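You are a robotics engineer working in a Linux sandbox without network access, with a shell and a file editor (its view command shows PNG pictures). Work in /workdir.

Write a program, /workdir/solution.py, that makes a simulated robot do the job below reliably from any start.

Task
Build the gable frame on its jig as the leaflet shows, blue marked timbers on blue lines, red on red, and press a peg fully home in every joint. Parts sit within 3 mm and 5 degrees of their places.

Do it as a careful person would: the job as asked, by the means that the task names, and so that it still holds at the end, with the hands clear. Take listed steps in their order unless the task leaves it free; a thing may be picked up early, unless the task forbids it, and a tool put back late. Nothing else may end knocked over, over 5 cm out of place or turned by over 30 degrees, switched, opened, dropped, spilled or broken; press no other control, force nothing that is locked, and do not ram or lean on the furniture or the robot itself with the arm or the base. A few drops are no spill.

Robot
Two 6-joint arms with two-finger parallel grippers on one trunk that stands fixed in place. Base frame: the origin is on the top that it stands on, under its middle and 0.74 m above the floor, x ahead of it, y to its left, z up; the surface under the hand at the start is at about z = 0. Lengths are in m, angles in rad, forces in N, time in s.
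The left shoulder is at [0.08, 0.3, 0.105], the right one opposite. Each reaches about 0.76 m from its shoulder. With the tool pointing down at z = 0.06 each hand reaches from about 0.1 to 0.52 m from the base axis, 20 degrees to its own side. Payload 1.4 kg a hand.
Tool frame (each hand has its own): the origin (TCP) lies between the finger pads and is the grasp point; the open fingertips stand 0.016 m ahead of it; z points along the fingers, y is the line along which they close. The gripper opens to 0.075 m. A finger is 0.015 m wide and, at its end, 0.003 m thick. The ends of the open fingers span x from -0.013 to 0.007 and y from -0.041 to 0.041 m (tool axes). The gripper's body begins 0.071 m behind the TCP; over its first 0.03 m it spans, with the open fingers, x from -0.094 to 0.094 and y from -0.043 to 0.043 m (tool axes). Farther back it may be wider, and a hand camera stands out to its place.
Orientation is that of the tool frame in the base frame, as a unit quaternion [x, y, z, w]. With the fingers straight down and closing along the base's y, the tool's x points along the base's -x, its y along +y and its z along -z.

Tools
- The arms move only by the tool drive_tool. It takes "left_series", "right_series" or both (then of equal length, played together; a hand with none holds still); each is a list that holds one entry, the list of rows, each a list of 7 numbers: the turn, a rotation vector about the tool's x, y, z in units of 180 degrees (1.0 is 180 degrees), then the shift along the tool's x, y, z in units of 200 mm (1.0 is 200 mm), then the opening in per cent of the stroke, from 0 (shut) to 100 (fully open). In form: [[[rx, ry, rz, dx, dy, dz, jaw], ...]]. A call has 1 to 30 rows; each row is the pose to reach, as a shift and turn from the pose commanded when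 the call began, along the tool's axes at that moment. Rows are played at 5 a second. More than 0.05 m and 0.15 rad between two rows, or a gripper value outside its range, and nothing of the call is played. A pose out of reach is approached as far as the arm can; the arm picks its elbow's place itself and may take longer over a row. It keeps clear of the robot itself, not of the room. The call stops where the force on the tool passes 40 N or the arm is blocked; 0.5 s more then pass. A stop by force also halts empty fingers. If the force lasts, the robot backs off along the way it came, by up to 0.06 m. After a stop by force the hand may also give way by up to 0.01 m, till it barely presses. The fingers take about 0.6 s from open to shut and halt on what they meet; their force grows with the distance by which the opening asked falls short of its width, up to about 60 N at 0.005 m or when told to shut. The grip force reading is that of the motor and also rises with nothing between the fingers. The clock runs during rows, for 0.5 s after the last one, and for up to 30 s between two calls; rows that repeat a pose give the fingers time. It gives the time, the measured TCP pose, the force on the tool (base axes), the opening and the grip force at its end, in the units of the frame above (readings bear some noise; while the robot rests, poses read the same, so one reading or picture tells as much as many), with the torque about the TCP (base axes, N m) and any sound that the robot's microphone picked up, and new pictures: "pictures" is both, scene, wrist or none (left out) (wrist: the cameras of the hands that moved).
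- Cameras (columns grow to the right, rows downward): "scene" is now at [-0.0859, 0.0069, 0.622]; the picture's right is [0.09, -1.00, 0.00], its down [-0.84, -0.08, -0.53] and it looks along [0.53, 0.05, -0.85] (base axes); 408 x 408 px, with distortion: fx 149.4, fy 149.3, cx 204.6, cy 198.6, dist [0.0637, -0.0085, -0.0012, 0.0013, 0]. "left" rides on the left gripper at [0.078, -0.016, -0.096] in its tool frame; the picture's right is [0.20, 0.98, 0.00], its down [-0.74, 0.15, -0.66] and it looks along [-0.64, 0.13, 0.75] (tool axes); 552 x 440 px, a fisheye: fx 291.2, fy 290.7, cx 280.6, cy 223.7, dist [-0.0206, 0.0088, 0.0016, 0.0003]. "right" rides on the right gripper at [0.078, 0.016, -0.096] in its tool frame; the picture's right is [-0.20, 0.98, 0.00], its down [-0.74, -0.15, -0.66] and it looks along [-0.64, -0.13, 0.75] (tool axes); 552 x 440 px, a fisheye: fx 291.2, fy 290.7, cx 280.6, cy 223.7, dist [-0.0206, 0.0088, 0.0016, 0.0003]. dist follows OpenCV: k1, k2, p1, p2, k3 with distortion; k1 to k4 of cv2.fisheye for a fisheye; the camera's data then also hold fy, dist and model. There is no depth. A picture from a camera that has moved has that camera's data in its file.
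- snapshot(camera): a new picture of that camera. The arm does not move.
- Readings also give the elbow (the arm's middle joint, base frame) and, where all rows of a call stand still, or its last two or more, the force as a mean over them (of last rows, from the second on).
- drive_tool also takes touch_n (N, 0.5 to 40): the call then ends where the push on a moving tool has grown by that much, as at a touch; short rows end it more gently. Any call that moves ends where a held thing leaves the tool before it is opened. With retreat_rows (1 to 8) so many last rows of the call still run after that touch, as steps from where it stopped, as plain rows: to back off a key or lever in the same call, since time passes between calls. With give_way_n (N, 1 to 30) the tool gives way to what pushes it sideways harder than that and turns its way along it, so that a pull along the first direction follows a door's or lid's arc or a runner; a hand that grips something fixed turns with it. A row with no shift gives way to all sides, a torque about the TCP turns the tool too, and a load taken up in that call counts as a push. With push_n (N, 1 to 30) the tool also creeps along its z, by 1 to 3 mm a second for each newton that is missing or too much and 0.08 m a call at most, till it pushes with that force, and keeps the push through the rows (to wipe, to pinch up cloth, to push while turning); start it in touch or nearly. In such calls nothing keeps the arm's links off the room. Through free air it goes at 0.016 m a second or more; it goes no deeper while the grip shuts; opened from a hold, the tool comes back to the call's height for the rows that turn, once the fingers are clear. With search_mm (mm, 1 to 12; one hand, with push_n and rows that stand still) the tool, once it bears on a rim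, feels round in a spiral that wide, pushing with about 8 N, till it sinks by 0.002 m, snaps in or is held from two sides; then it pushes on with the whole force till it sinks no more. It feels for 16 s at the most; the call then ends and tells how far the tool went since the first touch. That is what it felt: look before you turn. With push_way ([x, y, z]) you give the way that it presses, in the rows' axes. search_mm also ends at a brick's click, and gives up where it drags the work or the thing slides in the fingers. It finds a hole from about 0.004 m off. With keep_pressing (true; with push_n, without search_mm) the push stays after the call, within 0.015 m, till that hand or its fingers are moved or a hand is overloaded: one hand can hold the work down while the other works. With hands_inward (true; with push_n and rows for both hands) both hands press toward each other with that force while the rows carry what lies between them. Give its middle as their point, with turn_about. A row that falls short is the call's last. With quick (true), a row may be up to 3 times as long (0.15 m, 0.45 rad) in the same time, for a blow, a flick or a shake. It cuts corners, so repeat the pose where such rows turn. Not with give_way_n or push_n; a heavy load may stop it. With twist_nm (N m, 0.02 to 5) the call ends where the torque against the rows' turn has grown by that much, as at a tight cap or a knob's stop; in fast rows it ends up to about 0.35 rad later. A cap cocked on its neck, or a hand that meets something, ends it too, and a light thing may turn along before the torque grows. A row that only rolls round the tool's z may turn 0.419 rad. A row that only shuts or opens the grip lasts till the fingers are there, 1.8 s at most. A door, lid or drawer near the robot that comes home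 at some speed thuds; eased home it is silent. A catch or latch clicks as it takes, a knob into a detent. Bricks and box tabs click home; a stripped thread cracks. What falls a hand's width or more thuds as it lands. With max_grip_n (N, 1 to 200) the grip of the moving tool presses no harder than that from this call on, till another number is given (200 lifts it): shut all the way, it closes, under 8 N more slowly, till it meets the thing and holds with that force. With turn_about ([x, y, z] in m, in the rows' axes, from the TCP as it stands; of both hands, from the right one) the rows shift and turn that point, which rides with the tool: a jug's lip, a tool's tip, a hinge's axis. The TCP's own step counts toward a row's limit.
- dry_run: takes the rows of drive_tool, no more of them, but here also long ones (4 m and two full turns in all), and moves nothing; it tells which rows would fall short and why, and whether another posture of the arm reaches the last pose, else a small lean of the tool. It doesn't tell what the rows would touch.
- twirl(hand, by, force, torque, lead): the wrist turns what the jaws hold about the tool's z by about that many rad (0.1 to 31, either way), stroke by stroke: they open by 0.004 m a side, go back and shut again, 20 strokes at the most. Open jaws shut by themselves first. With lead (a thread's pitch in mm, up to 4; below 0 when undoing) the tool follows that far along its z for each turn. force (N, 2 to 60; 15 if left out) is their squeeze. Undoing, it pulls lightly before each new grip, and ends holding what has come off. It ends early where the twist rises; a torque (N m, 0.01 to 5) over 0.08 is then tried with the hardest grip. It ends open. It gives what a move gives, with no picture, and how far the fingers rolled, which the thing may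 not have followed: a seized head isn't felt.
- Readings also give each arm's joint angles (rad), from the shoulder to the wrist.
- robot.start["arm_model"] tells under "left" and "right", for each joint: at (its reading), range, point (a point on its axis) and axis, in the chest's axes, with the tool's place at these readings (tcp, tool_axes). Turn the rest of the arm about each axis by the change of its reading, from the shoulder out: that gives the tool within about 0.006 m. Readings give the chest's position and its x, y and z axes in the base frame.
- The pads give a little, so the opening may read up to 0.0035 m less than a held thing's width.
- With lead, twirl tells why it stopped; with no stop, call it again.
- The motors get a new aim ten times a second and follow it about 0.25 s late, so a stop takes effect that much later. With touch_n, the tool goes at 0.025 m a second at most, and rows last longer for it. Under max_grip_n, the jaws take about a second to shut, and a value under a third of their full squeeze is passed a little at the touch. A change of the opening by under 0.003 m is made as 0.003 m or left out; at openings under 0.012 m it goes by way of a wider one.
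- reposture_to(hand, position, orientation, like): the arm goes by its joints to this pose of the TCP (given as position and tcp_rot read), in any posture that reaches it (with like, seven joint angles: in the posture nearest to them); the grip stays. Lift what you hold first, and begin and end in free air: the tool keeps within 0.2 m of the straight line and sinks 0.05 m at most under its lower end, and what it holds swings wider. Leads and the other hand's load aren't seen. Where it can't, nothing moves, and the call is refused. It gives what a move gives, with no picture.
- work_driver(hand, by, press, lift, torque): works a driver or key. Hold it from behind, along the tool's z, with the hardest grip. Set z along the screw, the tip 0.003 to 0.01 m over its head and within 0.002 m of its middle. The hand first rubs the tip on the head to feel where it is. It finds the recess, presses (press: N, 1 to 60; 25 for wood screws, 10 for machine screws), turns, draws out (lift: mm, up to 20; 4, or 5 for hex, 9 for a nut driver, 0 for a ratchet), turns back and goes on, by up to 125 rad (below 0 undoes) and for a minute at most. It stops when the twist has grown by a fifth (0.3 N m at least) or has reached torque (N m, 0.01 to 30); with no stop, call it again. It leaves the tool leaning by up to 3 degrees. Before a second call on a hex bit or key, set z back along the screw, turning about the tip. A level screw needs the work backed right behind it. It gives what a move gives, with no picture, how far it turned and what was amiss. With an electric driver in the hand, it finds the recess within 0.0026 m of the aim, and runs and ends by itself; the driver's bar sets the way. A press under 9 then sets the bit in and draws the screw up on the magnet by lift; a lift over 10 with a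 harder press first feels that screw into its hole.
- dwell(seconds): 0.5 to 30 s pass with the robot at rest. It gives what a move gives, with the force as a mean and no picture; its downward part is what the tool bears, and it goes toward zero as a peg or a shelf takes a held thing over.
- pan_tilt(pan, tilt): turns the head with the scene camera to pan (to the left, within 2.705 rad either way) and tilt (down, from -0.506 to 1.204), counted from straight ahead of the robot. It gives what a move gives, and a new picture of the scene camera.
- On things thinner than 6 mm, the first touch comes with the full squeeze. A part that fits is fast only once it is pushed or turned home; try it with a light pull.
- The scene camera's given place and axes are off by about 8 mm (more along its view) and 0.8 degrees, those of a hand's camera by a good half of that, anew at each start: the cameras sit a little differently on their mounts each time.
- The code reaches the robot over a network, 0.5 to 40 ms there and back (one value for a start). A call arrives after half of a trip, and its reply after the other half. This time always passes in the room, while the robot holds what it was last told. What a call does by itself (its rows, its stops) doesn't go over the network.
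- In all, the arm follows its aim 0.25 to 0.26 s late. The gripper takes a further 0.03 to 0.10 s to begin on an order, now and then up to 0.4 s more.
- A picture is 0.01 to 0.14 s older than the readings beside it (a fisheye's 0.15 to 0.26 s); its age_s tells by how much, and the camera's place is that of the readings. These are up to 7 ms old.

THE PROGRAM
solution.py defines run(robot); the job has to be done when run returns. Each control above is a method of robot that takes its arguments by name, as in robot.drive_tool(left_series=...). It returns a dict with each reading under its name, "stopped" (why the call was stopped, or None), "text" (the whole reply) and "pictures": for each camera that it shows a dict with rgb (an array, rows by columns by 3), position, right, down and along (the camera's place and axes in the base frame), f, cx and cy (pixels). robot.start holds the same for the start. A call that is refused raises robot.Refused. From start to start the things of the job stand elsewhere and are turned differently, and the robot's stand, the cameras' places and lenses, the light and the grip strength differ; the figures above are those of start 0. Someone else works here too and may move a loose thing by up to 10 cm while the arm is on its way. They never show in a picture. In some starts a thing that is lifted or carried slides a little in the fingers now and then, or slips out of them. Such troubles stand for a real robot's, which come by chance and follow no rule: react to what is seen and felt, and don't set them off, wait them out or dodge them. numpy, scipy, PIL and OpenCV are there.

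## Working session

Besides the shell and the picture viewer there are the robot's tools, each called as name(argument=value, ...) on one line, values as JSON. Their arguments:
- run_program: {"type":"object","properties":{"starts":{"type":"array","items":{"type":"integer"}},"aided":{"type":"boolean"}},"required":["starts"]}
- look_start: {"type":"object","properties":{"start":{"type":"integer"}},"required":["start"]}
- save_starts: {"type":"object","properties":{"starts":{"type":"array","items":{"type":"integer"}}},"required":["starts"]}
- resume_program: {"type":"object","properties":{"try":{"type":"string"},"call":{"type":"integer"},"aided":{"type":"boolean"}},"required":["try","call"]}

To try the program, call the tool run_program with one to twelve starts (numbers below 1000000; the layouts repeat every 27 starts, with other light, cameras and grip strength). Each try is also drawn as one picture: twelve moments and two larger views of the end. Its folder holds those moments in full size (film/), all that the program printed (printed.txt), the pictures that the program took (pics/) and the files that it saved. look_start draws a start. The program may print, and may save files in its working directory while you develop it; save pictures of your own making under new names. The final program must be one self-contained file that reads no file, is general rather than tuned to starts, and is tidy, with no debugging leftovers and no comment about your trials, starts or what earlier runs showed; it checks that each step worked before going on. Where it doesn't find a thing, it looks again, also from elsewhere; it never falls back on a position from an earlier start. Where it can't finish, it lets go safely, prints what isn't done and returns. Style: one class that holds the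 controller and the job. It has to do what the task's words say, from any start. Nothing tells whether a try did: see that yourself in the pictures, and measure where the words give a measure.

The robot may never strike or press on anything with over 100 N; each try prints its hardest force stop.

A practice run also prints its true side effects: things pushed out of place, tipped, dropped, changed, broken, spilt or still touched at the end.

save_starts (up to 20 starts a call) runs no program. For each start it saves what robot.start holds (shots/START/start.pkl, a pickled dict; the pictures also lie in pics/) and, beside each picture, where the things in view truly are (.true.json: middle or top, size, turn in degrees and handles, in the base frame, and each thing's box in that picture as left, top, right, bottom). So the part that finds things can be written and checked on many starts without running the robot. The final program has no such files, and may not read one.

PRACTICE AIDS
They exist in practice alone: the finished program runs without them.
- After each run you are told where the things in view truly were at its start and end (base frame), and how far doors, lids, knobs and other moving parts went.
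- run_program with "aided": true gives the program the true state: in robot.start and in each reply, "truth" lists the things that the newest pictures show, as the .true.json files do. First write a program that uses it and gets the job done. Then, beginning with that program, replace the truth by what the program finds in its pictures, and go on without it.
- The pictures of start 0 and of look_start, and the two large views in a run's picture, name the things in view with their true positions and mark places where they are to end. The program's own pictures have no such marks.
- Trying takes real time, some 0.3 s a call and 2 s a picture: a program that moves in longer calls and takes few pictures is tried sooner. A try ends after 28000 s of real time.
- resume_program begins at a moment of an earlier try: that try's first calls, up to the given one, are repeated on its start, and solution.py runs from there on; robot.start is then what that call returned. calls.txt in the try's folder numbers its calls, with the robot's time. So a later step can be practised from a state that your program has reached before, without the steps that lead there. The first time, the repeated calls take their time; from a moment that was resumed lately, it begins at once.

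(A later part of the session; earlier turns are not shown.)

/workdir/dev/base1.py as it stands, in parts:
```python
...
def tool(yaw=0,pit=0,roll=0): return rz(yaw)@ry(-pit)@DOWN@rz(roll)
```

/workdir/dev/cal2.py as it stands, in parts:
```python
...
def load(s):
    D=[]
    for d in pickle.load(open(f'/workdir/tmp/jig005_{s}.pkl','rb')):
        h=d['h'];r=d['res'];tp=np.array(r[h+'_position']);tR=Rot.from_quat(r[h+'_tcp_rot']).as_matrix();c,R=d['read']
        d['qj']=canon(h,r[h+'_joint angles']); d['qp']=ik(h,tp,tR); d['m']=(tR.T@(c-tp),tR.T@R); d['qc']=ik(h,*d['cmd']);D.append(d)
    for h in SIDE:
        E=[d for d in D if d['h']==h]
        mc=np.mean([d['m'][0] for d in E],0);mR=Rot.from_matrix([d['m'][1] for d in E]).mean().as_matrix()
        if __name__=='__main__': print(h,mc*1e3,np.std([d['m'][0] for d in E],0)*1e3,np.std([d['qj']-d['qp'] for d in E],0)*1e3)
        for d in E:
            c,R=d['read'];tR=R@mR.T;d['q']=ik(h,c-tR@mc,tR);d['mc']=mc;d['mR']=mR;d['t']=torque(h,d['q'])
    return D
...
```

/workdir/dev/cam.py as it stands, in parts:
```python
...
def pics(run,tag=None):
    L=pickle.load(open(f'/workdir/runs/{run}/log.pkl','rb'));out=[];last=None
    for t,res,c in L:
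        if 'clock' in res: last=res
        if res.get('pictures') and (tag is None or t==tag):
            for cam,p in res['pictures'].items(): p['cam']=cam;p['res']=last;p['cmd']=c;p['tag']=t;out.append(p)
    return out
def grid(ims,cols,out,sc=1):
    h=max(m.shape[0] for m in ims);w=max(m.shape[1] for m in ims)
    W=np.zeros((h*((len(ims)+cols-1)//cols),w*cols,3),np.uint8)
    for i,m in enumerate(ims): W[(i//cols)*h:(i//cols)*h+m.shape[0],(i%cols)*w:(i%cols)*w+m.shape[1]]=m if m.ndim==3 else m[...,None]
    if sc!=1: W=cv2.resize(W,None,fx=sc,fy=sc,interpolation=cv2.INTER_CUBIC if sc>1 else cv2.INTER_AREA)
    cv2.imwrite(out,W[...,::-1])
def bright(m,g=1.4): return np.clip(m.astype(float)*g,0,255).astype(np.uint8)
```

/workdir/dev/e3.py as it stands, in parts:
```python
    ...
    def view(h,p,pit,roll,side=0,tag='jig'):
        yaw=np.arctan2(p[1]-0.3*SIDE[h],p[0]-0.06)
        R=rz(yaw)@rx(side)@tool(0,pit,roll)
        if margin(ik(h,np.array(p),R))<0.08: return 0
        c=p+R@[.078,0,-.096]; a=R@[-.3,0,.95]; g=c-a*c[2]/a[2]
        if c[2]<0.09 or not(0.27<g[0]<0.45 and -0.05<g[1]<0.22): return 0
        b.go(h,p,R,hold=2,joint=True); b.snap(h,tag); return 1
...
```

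```bash
cd /workdir && python3 -c "
import sys; sys.path.insert(0,'dev')
from cam import *
P=pics('004_start0','timL')
print(len(P))
grid([bright(p['rgb'],1.2) for p in P[:9]],3,'tmp/a.png')
P=pics('004_start0','timR')
grid([bright(p['rgb'],1.2) for p in P[:9]],3,'tmp/b.png')
"
```

```text
8
```

View /workdir/tmp/a.png

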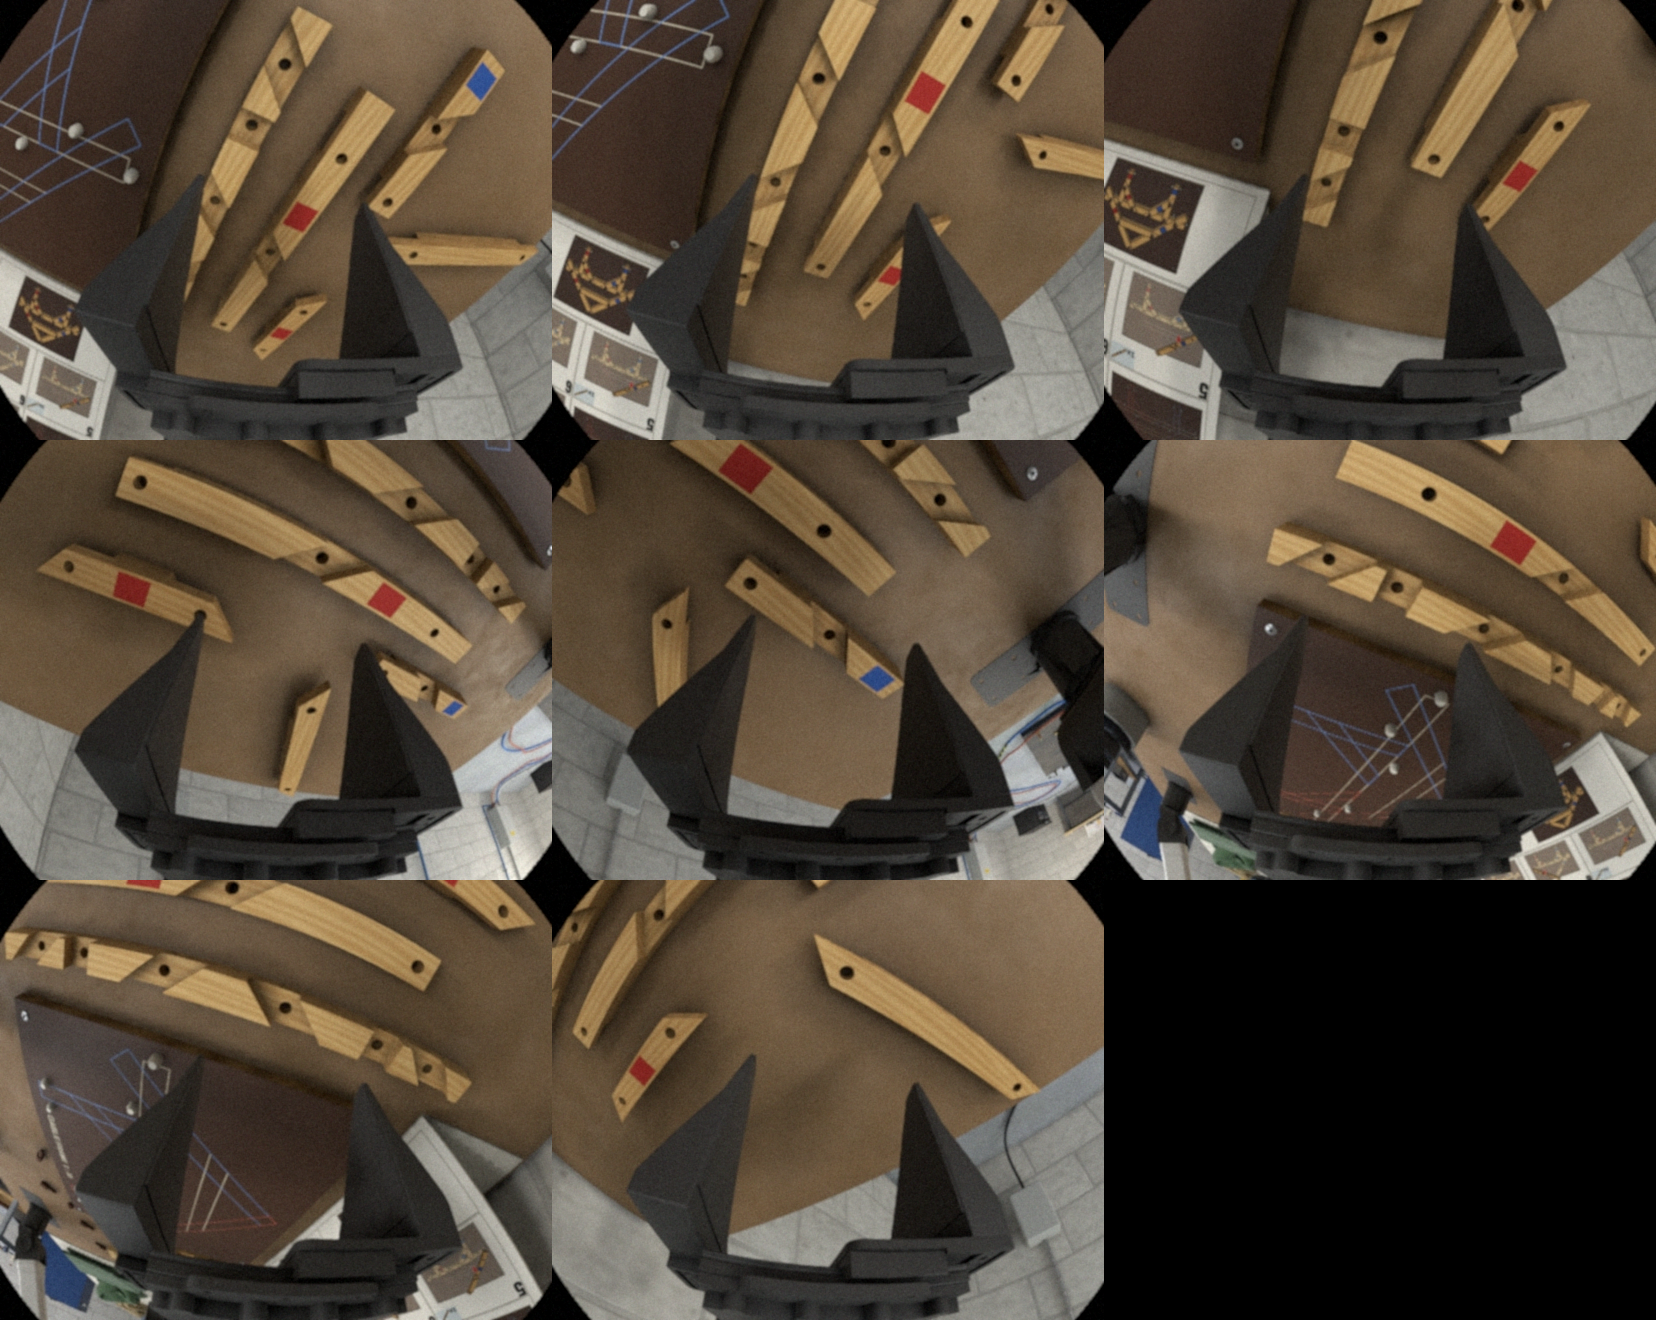

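View /workdir/tmp/b.png

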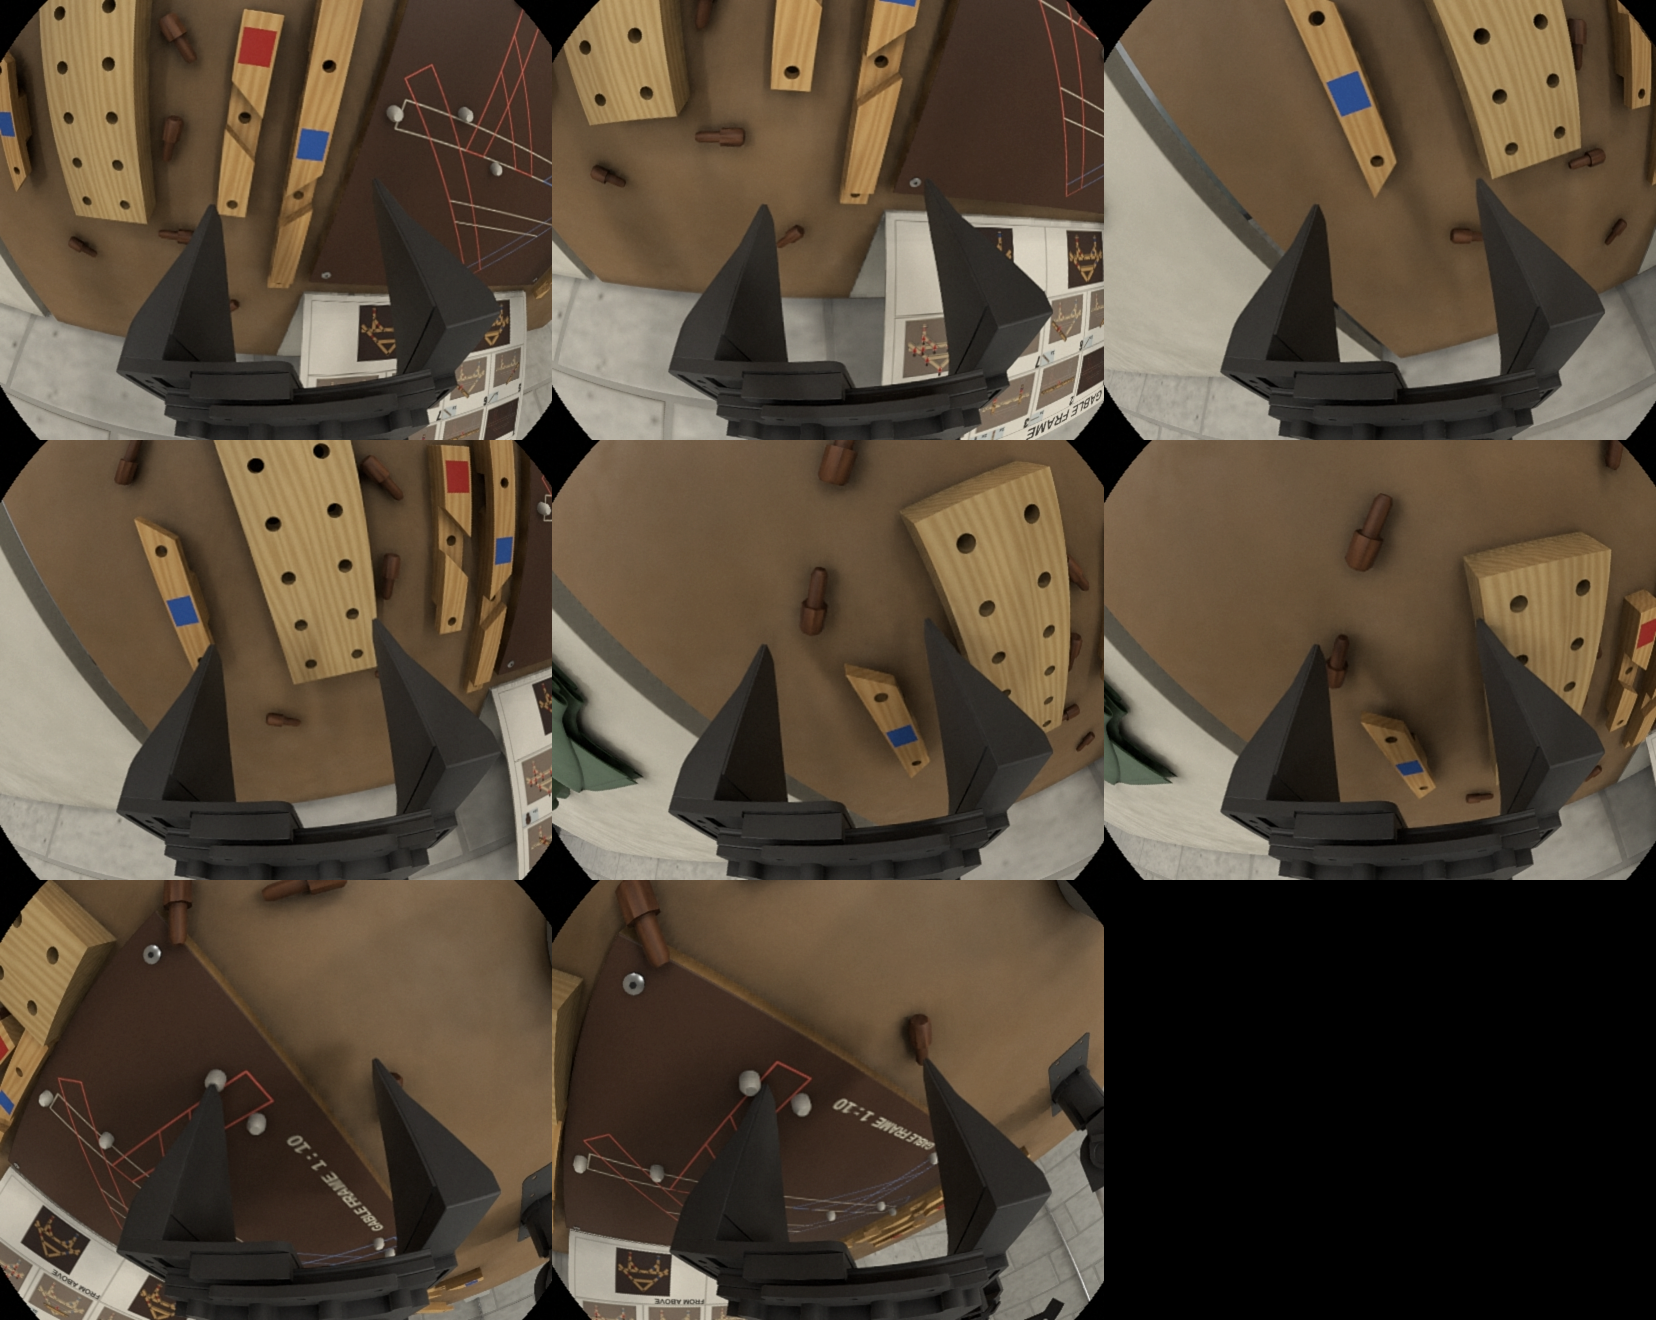

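```bash
mkdir -p /workdir/src && cd /workdir && cat > src/a_geometry.py <<'EOF'
"""Builds the timber gable frame on its jig and presses a peg into every joint.

Both arms are first calibrated against the lines on the jig. Every timber and peg is then found
with the hand cameras, measured again in the hand, and steered to its place by sight.
Poses are 4x4 matrices in the base frame; twists are (rotation vector, shift) about a pivot.
"""
import itertools
from types import SimpleNamespace

import cv2
import numpy as np
from scipy.spatial.transform import Rotation

MM = 0.001
X, Y, Z = 0, 1, 2


# ---------------------------------------------------------------------------------- geometry

def spin(axis, angle):
    """Turn about one of the coordinate axes; takes arrays of angles too."""
    angle = np.asarray(angle, float)
    pose = np.zeros(angle.shape + (4, 4)) + np.eye(4)
    i, j = (axis + 1) % 3, (axis + 2) % 3
    pose[..., i, i] = pose[..., j, j] = np.cos(angle)
    pose[..., j, i], pose[..., i, j] = np.sin(angle), -np.sin(angle)
    return pose


def shift(x=0.0, y=0.0, z=0.0):
    """Pure shift; takes arrays too."""
    step = np.stack(np.broadcast_arrays(x, y, z), -1)
    pose = np.zeros(step.shape[:-1] + (4, 4)) + np.eye(4)
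    pose[..., :3, 3] = step
    return pose


def place(pose):
    return pose[..., :3, 3]


def heading(pose):
    return np.arctan2(pose[..., 1, 0], pose[..., 0, 0])


def level(pose, z):
    """The pose laid flat at height z."""
    return shift(pose[..., 0, 3], pose[..., 1, 3], z) @ spin(Z, heading(pose))


def apply(pose, points):
    return points @ np.swapaxes(pose[..., :3, :3], -1, -2) + pose[..., None, :3, 3]


def motion(twist, pivot):
    """The rigid motion that a twist about the pivot stands for."""
    twist = np.asarray(twist, float)
    pose = np.zeros(twist.shape[:-1] + (4, 4)) + np.eye(4)
    pose[..., :3, :3] = Rotation.from_rotvec(twist[..., :3]).as_matrix()
    pose[..., :3, 3] = pivot - pose[..., :3, :3] @ pivot + twist[..., 3:]
    return pose


def twist_between(start, end):
    """The twist about the start's origin that leads to the end."""
    turn = Rotation.from_matrix(end[..., :3, :3] @ np.swapaxes(start[..., :3, :3], -1, -2))
    return np.concatenate([turn.as_rotvec(), place(end) - place(start)], -1)


def norm(vectors):
    return np.linalg.norm(vectors, axis=-1)


def unit(vectors):
    return vectors / (norm(vectors)[..., None] + 1e-12)


def spread(turns, shifts, frame=np.eye(4)):
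    """Covariance of a twist from its standard deviations along the axes of a frame."""
    axes = np.kron(np.eye(2), frame[:3, :3])
    return axes @ np.diag(np.square(np.r_[turns, shifts])) @ axes.T


inv = np.linalg.inv


# -------------------------------------------------------------------------------------- arms

SIDE = {"left": 1, "right": -1}
LOWER = np.array([-2.5, -1.53, 0.035, -1.5359, -1.5359, -2.059])
UPPER = np.array([2.5, 2.05, 3.05, 1.5359, 1.5359, 2.059])
JOINT_AXES = (Z, Y, Y, Y, Z, Z)
SHOULDER, UPPER_ARM, FOREARM, ELBOW_RISE, WRIST = 0.02, 0.264, 0.245, 0.06, 0.074
FLANGE = shift(0.044, 0, 0.1663)
STROKE = 0.075
DOWN = spin(Y, np.pi)


def arm_base(hand):
    return np.array([0.06, 0.3 * SIDE[hand], 0.105])


def links(hand, q):
    """The frames of the six joints and of the tool."""
    q = np.moveaxis(q, -1, 0)
    steps = (shift(*arm_base(hand)) @ spin(Z, q[0]),
             shift(SHOULDER) @ spin(Y, q[1]),
             shift(z=UPPER_ARM) @ spin(Y, q[2] - np.pi / 2),
             shift(FOREARM, 0, ELBOW_RISE) @ spin(Y, q[3]),
             shift(WRIST) @ spin(Z, q[4]),
             spin(Y, np.pi / 2) @ spin(Z, q[5]),
             FLANGE)
    return list(itertools.accumulate(steps, np.matmul))


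def forward(hand, q):
    return links(hand, q)[-1]


def inverse(hand, tool):
    """Joint angles for a tool pose; NaN where the arm is too short."""
    wrist = place(tool @ inv(FLANGE)) - arm_base(hand)
    yaw = np.arctan2(wrist[..., 1], wrist[..., 0])
    local = spin(Z, -yaw) @ tool
    bend = np.arcsin(np.clip(local[..., 1, 2], -1, 1))
    pitch = np.arctan2(-local[..., 2, 2], local[..., 0, 2])
    out = norm(wrist[..., :2]) - SHOULDER - WRIST * np.cos(pitch)
    up = wrist[..., 2] + WRIST * np.sin(pitch)
    span, fore = np.hypot(out, up), np.hypot(FOREARM, ELBOW_RISE)
    with np.errstate(invalid="ignore"):
        lift = np.arctan2(out, up) - np.arccos((UPPER_ARM**2 + span**2 - fore**2) / (2 * UPPER_ARM * span))
        elbow = np.arccos((span**2 - UPPER_ARM**2 - fore**2) / (2 * UPPER_ARM * fore))
    elbow = elbow + np.arctan2(ELBOW_RISE, FOREARM)
    roll = heading(spin(Y, -np.pi / 2) @ spin(Z, -bend) @ spin(Y, -pitch) @ local)
    return np.stack([yaw, lift, elbow, pitch - lift - elbow + np.pi / 2, bend, roll], -1)


def slack(q):
    """How far the joints are from their limits; negative where the pose is out of reach."""
    return np.nan_to_num(np.minimum(q - LOWER, UPPER - q).min(-1), nan=-1.0)


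def jacobian(hand, q, pivot):
    """Twist about the pivot for each joint, as columns."""
    frames = links(hand, q)
    axes = np.stack([frame[..., :3, axis] for frame, axis in zip(frames, JOINT_AXES)], -2)
    levers = pivot[..., None, :] - np.stack([place(frame) for frame in frames[:6]], -2)
    return np.swapaxes(np.concatenate([axes, np.cross(axes, levers)], -1), -1, -2)


def gravity_torque(hand, q):
    """Rough torque of the arm's own weight on each joint, which makes the links sag."""
    frames = links(hand, q)
    torque = 0.0
    for last, centre, mass in ((1, (0, 0, 0.13), 1.4), (2, (0.12, 0, 0.03), 1.0),
                               (3, (0.05, 0, 0), 0.7), (5, (0, 0, 0.07), 0.75)):
        lift = jacobian(hand, q, place(frames[last] @ shift(*centre)))[..., 5, :]
        torque = torque - 9.81 * mass * lift * (np.arange(6) <= last)
    return torque
EOF
cat > src/b_parts.py <<'EOF'


# ------------------------------------------------------------------------------ jig and parts
# The jig's frame lies on its top face in the middle of the tie beam, with x toward the apex and
# y toward the blue side. A timber's frame lies in the middle of its top face, x along it.

HALF, HEIGHT = 11 * MM, 20 * MM
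HOLE_RADIUS, NOTCH_PLAY, MARK_HALF = 4.2 * MM, 0.5 * MM, (11 * MM, 8.5 * MM)
BOARD = np.array([[-153, -204], [185, -204], [185, 204], [-153, 204]]) * MM
BOARD_TOP = 6 * MM
PINS = np.array([(x, side * y) for side in (1, -1)
                 for x, y in ((0, 191), (-17, 135), (17, 75), (-121, 88), (-121, 122))]) * MM
RED, WHITE, BLUE, WOOD, OAK = range(5)

# In the leaflet's order: middle (mm) and heading (degrees) on the jig, length along the centre
# line (mm), slant of the two ends, colour, and place of the mark (mm).
TIMBERS = {
    "tie beam": ((0, 0), 90, 370, (0, 0), WHITE, None),
    "blue post": ((-62, 105), 0, 146, (0, 0), BLUE, -55),
    "red post": ((-62, -105), 0, 146, (0, 0), RED, -55),
    "blue brace": ((-32.5, 72.5), -45, 123, (1, -1), BLUE, 0),
    "red brace": ((-32.5, -72.5), 45, 123, (-1, 1), RED, 0),
    "blue rafter": ((62.3, 87.7), -45, 270, (0, 0), BLUE, -28),
    "red rafter": ((62.3, -87.7), 45, 270, (0, 0), RED, -28),
    "collar beam": ((72, 0), 90, 187.1, (-1, 1), WHITE, None),
}
# Lower timber, upper timber, and the place of the peg on the jig (mm).
JOINTS = [("blue rafter", "red rafter", (150, 0))] + [
    (lower.format(colour), upper.format(colour), (x, side * y))
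    for lower, upper, x, y in (("{} rafter", "collar beam", 72, 78), ("tie beam", "{} rafter", 0, 150),
                               ("tie beam", "{} post", 0, 105), ("tie beam", "{} brace", 0, 40),
                               ("{} post", "{} brace", -65, 105))
    for colour, side in (("red", -1), ("blue", 1))]


def trace(corners, z, channel, step=3 * MM, skip=()):
    """Edge points round a polygon, as rows of place, direction and picture channel.

    The brighter side of an edge lies to the left of its direction."""
    rows = []
    for i, (a, b) in enumerate(zip(corners, np.roll(corners, -1, 0))):
        count = int(norm(b - a) / step)
        if i not in skip and count > 2:
            for share in (np.arange(1, count - 1) + 0.5) / count:
                rows.append([*(a + (b - a) * share), z, *unit(b - a), 0, channel])
    return np.array(rows).reshape(-1, 7)


def rim(centre, count=16):
    """Edge points round a peg hole."""
    angle = np.arange(count) * 2 * np.pi / count
    out = np.stack([np.cos(angle), np.sin(angle), 0 * angle], -1)
    return np.c_[centre + HOLE_RADIUS * out, np.cross(out, [0, 0, 1]), np.full(count, WOOD)]


def moved(pose, edges):
    return np.c_[apply(pose, edges[:, :3]), edges[:, 3:6] @ pose[:3, :3].T, edges[:, 6]]


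def strip(start, end):
    """Corners of a stretch of timber between two cuts, each given as place and slant."""
    return np.array([(at + slant * y, y) for (at, slant), y in
                     ((start, -HALF), (end, -HALF), (end, HALF), (start, HALF))])


def timber_model(name):
    """Outline, holes, notches and visible edges of a timber, and its seat on the jig."""
    middle, angle, length, slants, colour, mark = TIMBERS[name]
    seat = shift(*np.multiply(middle, MM), HEIGHT) @ spin(Z, np.radians(angle))
    ends = [(-length * MM / 2, slants[0]), (length * MM / 2, slants[1])]
    holes, cuts, mates = [], list(ends), []
    for lower, upper, at in JOINTS:
        if name in (lower, upper):
            along = (inv(seat) @ [*np.multiply(at, MM), 0, 1])[0]
            holes.append((along, 0, -HEIGHT / 2 if name == lower else 0))
            mates.append(upper if name == lower else lower)
            if name == lower:
                cross = np.radians(TIMBERS[upper][1] - angle)
                reach = (HALF + NOTCH_PLAY) / abs(np.sin(cross))
                cuts += [(min(along + way * reach, ends[1][0]), 1 / np.tan(cross)) for way in (-1, 1)]
    cuts.sort()
    faces = [strip(a, b) for a, b in zip(cuts[::2], cuts[1::2]) if b[0] - a[0] > MM]
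    edges = np.vstack([trace(face, 0, WOOD) for face in faces])
    if mark is not None:
        mark = mark * MM
        corners = np.array([(-1, -1), (-1, 1), (1, 1), (1, -1)]) * MARK_HALF + (mark, 0)
        edges = np.vstack([edges[np.abs(edges[:, 0] - mark) > MARK_HALF[0] + 2 * MM],
                           trace(corners, 0, WOOD, 2 * MM, skip=(1, 3))])
    edges = np.vstack([edges] + [rim(hole) for hole in holes])
    return SimpleNamespace(name=name, seat=seat, outline=strip(*ends), faces=faces, edges=edges,
                           holes=np.array(holes), mates=mates, colour=colour, mark=mark,
                           length=length * MM, height=HEIGHT, pose=None, seated=False)


def jig_lines(timbers):
    """Points on the outlines that are drawn on the jig, away from their crossings."""
    outlines = [(t.seat @ shift(z=-HEIGHT), t) for t in timbers]
    lines = np.vstack([moved(pose, trace(t.outline, 0, t.colour, 4 * MM)) for pose, t in outlines])
    dense = np.vstack([moved(pose, trace(t.outline, 0, t.colour, MM)) for pose, t in outlines])
    other = (np.abs(lines[:, 3:6] @ dense[:, 3:6].T) < 0.9) | (lines[:, 6:] != dense[:, 6])
    return lines[~(other & (norm(lines[:, None, :2] - dense[:, :2]) < 4.5 * MM)).any(1)]
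EOF
cat > src/c_vision.py <<'EOF'


# ------------------------------------------------------------------------------------ vision

def camera_pose(picture):
    pose = shift(*picture["position"])
    pose[:3, :3] = Rotation.from_matrix(np.transpose([picture[k] for k in ("right", "down", "along")])).as_matrix()
    return pose


def project(view, points):
    """Pixels of points of the base frame."""
    lens, k = view.picture, view.picture["dist"]
    x, y, z = np.moveaxis((points - place(view.pose)) @ view.pose[:3, :3], -1, 0)
    if lens["model"] == "fisheye":
        radius = np.hypot(x, y) + 1e-12
        angle = np.minimum(np.arctan2(radius, z), 1.7)
        scale = angle * np.polyval([*k[::-1], 1], angle**2) / radius
    else:
        z = np.maximum(z, MM)
        scale = np.polyval([k[1], k[0], 1], np.minimum((x * x + y * y) / (z * z), 4)) / z
    return np.stack([lens["cx"] + lens["f"] * x * scale, lens["cy"] + lens["fy"] * y * scale], -1)


def unproject(view, pixels, z):
    """Where the rays of a hand camera's pixels meet the level z."""
    lens = view.picture
    flat = (np.asarray(pixels, float) - (lens["cx"], lens["cy"])) / (lens["f"], lens["fy"])
    angle = bent = norm(flat)[..., None]
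    for _ in range(4):
        angle = bent / np.polyval([*lens["dist"][::-1], 1], angle**2)
    rays = np.concatenate([np.sin(angle) * unit(flat), np.cos(angle)], -1) @ view.pose[:3, :3].T
    return place(view.pose) + rays * (z - view.pose[2, 3]) / np.minimum(rays[..., 2:], -1e-3)


def sample(image, pixels):
    """Values of an image at any array of pixels; zero outside of it."""
    flat = pixels.reshape(len(pixels), -1, 2).astype(np.float32)
    return cv2.remap(image, flat, None, cv2.INTER_LINEAR).reshape(pixels.shape[:-1] + image.shape[2:])


def blur(image, sigma):
    return cv2.GaussianBlur(image, (0, 0), sigma)


def channels(rgb):
    """One image for each kind of edge: red, white and blue lines, pale wood, and oak."""
    red, green, blue = np.moveaxis(rgb.astype(np.float32), -1, 0)
    soft_red, soft_green = blur(red, 0.8), blur(green, 0.8)
    return [red, green, blue, (red + green) / 2, (soft_red - soft_green) / (soft_red + soft_green + 8)]


def line_maps(rgb):
    """How much each pixel looks like a thin red, white or blue line."""
    logs = blur(np.log(rgb.astype(np.float32) + 8), 0.8)
    red, green, blue = np.moveaxis(cv2.morphologyEx(logs, cv2.MORPH_TOPHAT, np.ones((9, 9), np.uint8)), -1, 0)
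    return np.clip(np.dstack([2 * (red - 0.7 * blue - 0.08), (np.minimum(red, green) - 0.15) * (blue > 0.6 * red),
                              1.5 * (blue - red - 0.08)]), 0, 1)


def prism(outline, pose, height):
    """Points round the top and the bottom of a thing with this outline."""
    shares = np.linspace(0, 1, 12, endpoint=False)[:, None, None]
    ring = (outline + (np.roll(outline, -1, 0) - outline) * shares).swapaxes(0, 1).reshape(-1, 2)
    return apply(pose, np.vstack([np.c_[ring, np.full(len(ring), z)] for z in (0, -height)]))


def hide(view, free, solids, margin=3):
    """A copy of the mask of free pixels, without what these prisms cover."""
    free = free.copy()
    for solid in solids:
        top, bottom = np.split(np.round(project(view, solid)).astype(np.int32), 2)
        sides = np.stack([top, np.roll(top, -1, 0), np.roll(bottom, -1, 0), bottom], 1)
        for polygon in (top, bottom, *sides):
            cv2.fillPoly(free, [polygon], 0)
        cv2.polylines(free, [top, bottom, *sides], True, 0, 2 * margin)
    return free


def find_edges(view, edges, radius):
    """Looks across each edge point for its edge: gives pixels, normals and contrasts."""
    pixels = project(view, edges[:, :3])
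    along = unit(project(view, edges[:, :3] + MM * edges[:, 3:6]) - pixels)
    normal = np.c_[along[:, 1], -along[:, 0]]
    offsets = np.arange(-radius - 4, radius + 4.1, 0.5)
    grid = (pixels[:, None, None] + normal[:, None, None] * offsets[:, None, None]
            + along[:, None, None] * np.array([[-1.5], [0], [1.5]]))
    taps = np.arange(-8, 9) / 2
    ridge = (1 - (taps / 1.6)**2) * np.exp(-(taps / 1.6)**2 / 2)
    response = np.zeros((len(edges), len(offsets) - 16), np.float32)
    for channel in np.unique(edges[:, 6]).astype(int):
        rows = edges[:, 6] == channel
        kernel = ridge - ridge.mean() if channel < WOOD else taps * np.exp(-taps**2 / 1.5)
        profile = sample(view.channels[channel], grid[rows]).mean(2)
        scale = 0.5 if channel == OAK else profile.max(1, keepdims=True) + 10
        response[rows] = cv2.filter2D(profile / scale, -1, kernel[None] / kernel[kernel > 0].sum())[:, 8:-8]
    offsets = offsets[9:-9]
    before, middle, after = response[:, :-2], response[:, 1:-1], response[:, 2:]
    peaks = middle * (middle >= before) * (middle >= after)
    best = np.arange(len(edges)), (peaks * np.exp(-(offsets / radius)**2)).argmax(1)
    fine = (before[best] - after[best]) / np.minimum(before[best] - 2 * middle[best] + after[best], -1e-6) / 4
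    return pixels + normal * (offsets[best[1]] + np.clip(fine, -0.5, 0.5))[:, None], normal, peaks[best]


def fit_edges(view, edges, free, pivot, cov, radii=(8, 4, 2.5, 2.5)):
    """Moves a set of edge points onto their edges in the picture, within a prior covariance.

    Gives the motion, its covariance, and the number and the share of the visible points that fit."""
    twist, prior = np.zeros(6), inv(cov)
    fit = SimpleNamespace(motion=np.eye(4), cov=cov, count=0, share=0.0)
    for radius in radii:
        pixels = project(view, apply(fit.motion, edges[:, :3]))
        seen = edges[sample(free, pixels[None])[0] > 0]
        if len(seen) < 6:
            return SimpleNamespace(motion=np.eye(4), cov=cov, count=0, share=0.0)
        found, normal, contrast = find_edges(view, moved(fit.motion, seen), radius)
        for _ in range(4):
            points = apply(fit.motion, seen[:, :3])
            nudged = project(view, points + np.vstack([np.zeros(3), 1e-5 * np.eye(3)])[:, None])
            miss, *rest = ((found - nudged) * normal).sum(-1)
            slope = (miss - rest).T / 1e-5
            rows = np.c_[np.cross(points - pivot - twist[3:], slope), slope]
            weight = np.clip(contrast / 0.08 - 0.5, 0, 1) / (1 + (miss / (radius / 5))**2)
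            fit.cov = inv(rows.T @ (rows * weight[:, None]) + prior)
            twist = twist + fit.cov @ (rows.T @ (weight * miss) - prior @ twist)
            fit.motion = motion(twist, pivot)
        fit.count = int(((contrast > 0.06) & (np.abs(miss) < 1.0)).sum())
        fit.share = fit.count / len(seen)
    return fit


def search_lines(view, lines, cov, rng):
    """Coarse search for the motion about the camera that puts the jig's lines onto the picture's."""
    maps, pivot, lines = line_maps(view.picture["rgb"]) * view.free[..., None], place(view.pose), lines[::2]
    root = np.linalg.cholesky(cov)
    twists, scale = 1.2 * rng.normal(size=(5000, 6)) @ root.T, 0.4
    for sigma in (5, 4, 4, 3, 3, 2, 2, 1.5):
        values = sample(blur(maps, sigma), project(view, apply(motion(twists, pivot), lines[:, :3])))
        score = np.sqrt(values[:, np.arange(len(lines)), lines[:, 6].astype(int)]).sum(1)
        best = twists[np.argsort(-score)[:40]]
        twists = np.vstack([best, np.repeat(best, 25, 0) + scale * rng.normal(size=(1000, 6)) @ root.T])
        scale *= 0.7
    return motion(twists[0], pivot)
EOF
cat > dev/lib.py <<'EOF'
import pickle, sys, json, glob, os, time
for f in sorted(glob.glob('/workdir/src/[a-c]_*.py')): exec(compile(open(f).read(),f,'exec'))
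np.set_printoptions(precision=3,suppress=True,linewidth=170)
def oldpics(run,tag=None):
    L=pickle.load(open(f'/workdir/runs/{run}/log.pkl','rb'));out=[];last=None
    for t,res,c in L:
        if 'clock' in res: last=res
        if res.get('pictures') and (tag is None or t==tag):
            for cam,p in res['pictures'].items(): p['cam']=cam;p['res']=last;p['cmd']=c;p['tag']=t;out.append(p)
    return out
def grid(ims,cols,out='/workdir/tmp/a.png',sc=1):
    h=max(m.shape[0] for m in ims);w=max(m.shape[1] for m in ims)
    W=np.zeros((h*((len(ims)+cols-1)//cols),w*cols,3),np.uint8)
    for i,m in enumerate(ims): W[(i//cols)*h:(i//cols)*h+m.shape[0],(i%cols)*w:(i%cols)*w+m.shape[1]]=m if m.ndim==3 else m[...,None]
    if sc!=1: W=cv2.resize(W,None,fx=sc,fy=sc,interpolation=cv2.INTER_CUBIC if sc>1 else cv2.INTER_AREA)
    cv2.imwrite(out,W[...,::-1])
def bright(m,g=1.4): return np.clip(m.astype(float)*g,0,255).astype(np.uint8)
def overlay(view,sets,sc=2,g=1.3):
    im=cv2.resize(bright(view.picture['rgb'],g),None,fx=sc,fy=sc,interpolation=cv2.INTER_CUBIC)
    for P,col in sets:
        for u in project(view,P[:,:3]):
            if abs(u).max()<2000: cv2.circle(im,tuple(np.round(((u+.5)*sc-.5)*16).astype(int).tolist()),14,col,-1,cv2.LINE_AA,4)
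    return im
def truth(s):
    seen={}
    for c in ['scene','left','right']:
        for t in json.load(open(f'/workdir/shots/{s}/pics/000_{c}.true.json'))['things']:
            seen[(t['name'],tuple(t['centre']))]=t
    return list(seen.values())
def readpose(res,h):
    T=shift(*res[h+'_position']);T[:3,:3]=Rotation.from_quat(res[h+'_tcp_rot']).as_matrix();return T
EOF
cat > tmp/t1.py <<'EOF'
exec(open('/workdir/dev/lib.py').read())
P=oldpics('004_start0','grip')+oldpics('004_start0','leaf')[3:4]
ims=[]
for p in P:
    print(p['cam'],p['res'][p['cam']+'_grip_width'])
    ims.append(bright(p['rgb'],1.6))
grid(ims,3)
p=P[0];T=readpose(p['res'],'left');q=inverse('left',T);print(q,p['res']['left_joint angles'],abs(forward('left',q)-T).max())
EOF
python3 tmp/t1.py
```

```text
left 0.075
left 0.075
left 0.075
right 0.0
left 0.075
[-0.274 -0.057  2.019  0.842 -0.839  1.128] [0.274, -0.058, 0.0, 2.019, 0.841, 0.733, -1.127] 5.551115123125783e-16
```

View /workdir/tmp/a.png

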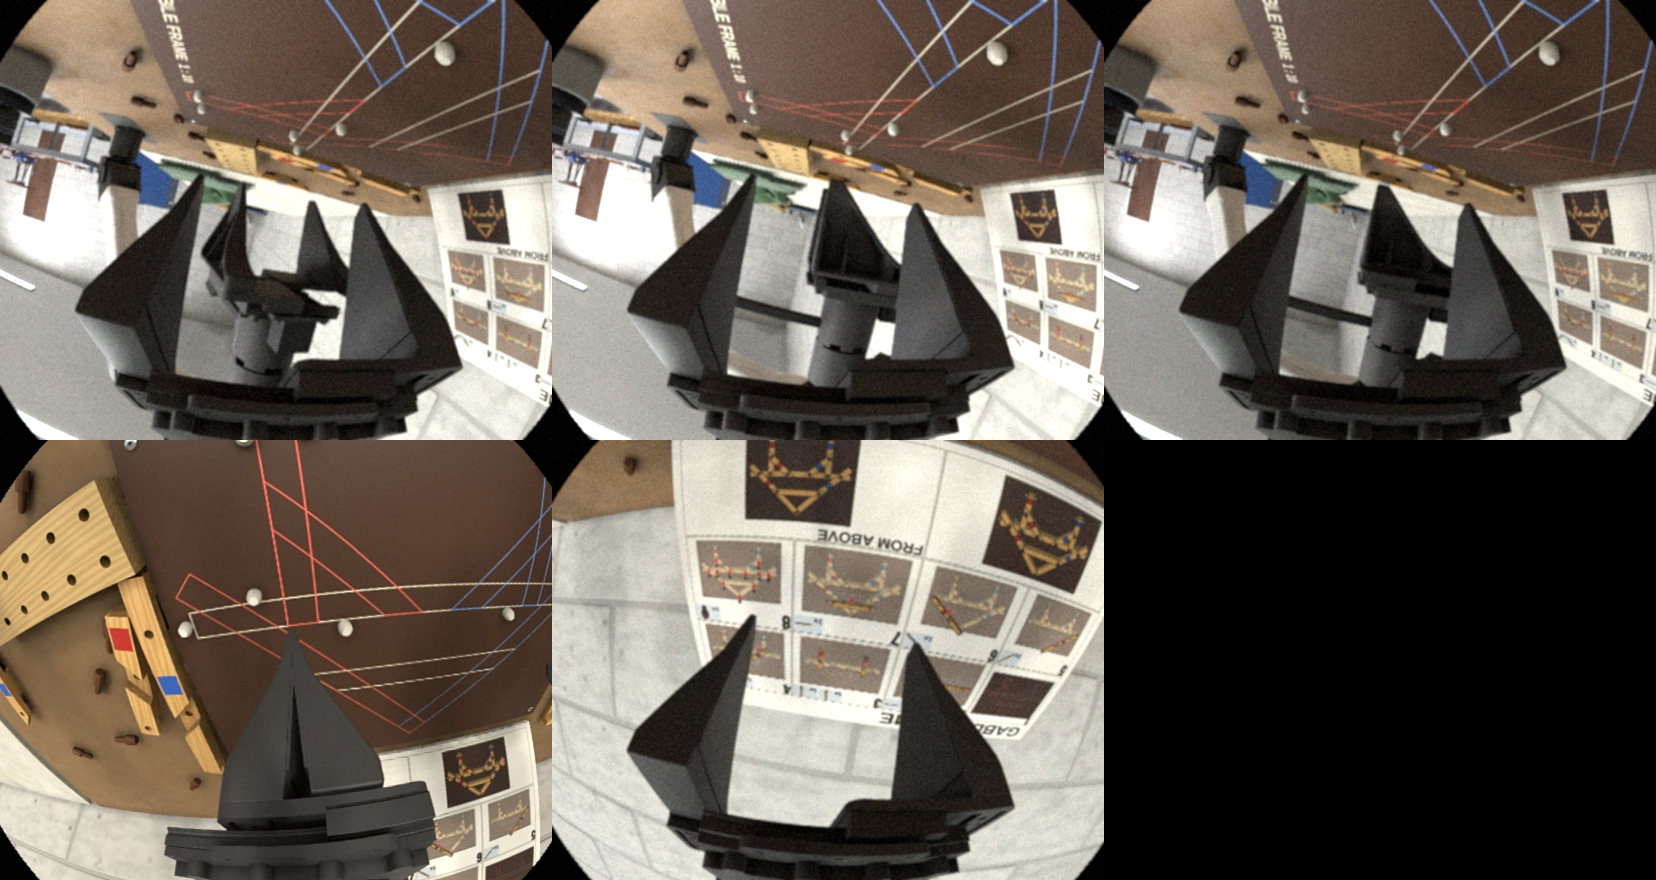

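```bash
cd /workdir && cat > tmp/t2.py <<'EOF'
exec(open('/workdir/dev/lib.py').read())
P=oldpics('004_start0','grip')+oldpics('004_start0','leaf')[3:4]+oldpics('004_start0','timR')[5:6]
ims=[]
for p in [P[4],P[3],P[5]]:
    h=p['cam'];T=readpose(p['res'],h);v=SimpleNamespace(picture=p,pose=inv(T)@camera_pose(p));w=p['res'][h+'_grip_width']
    im=cv2.resize(bright((p['rgb']/255.)**.6*255,1.2),None,fx=3,fy=3,interpolation=cv2.INTER_CUBIC)
    for s in (1,-1):
        for z in (16,8,0,-8,-16,-24,-32,-40,-50,-60):
            for col,pts in (((255,0,0),[(6,y,z) for y in range(0,41,5)]),((0,255,0),[(x,0,z) for x in range(-4,-65,-10)])):
                Q=np.array(pts)*MM; Q[:,1]=s*(Q[:,1]+w/2)
                for u in project(v,Q): cv2.circle(im,tuple(np.round((u+.5)*3-.5).astype(int).tolist()),2,col,-1)
    ims.append(im[450:1250,200:1500])
grid(ims[:2],1)
EOF
python3 tmp/t2.py
```

```text
(no output)
```

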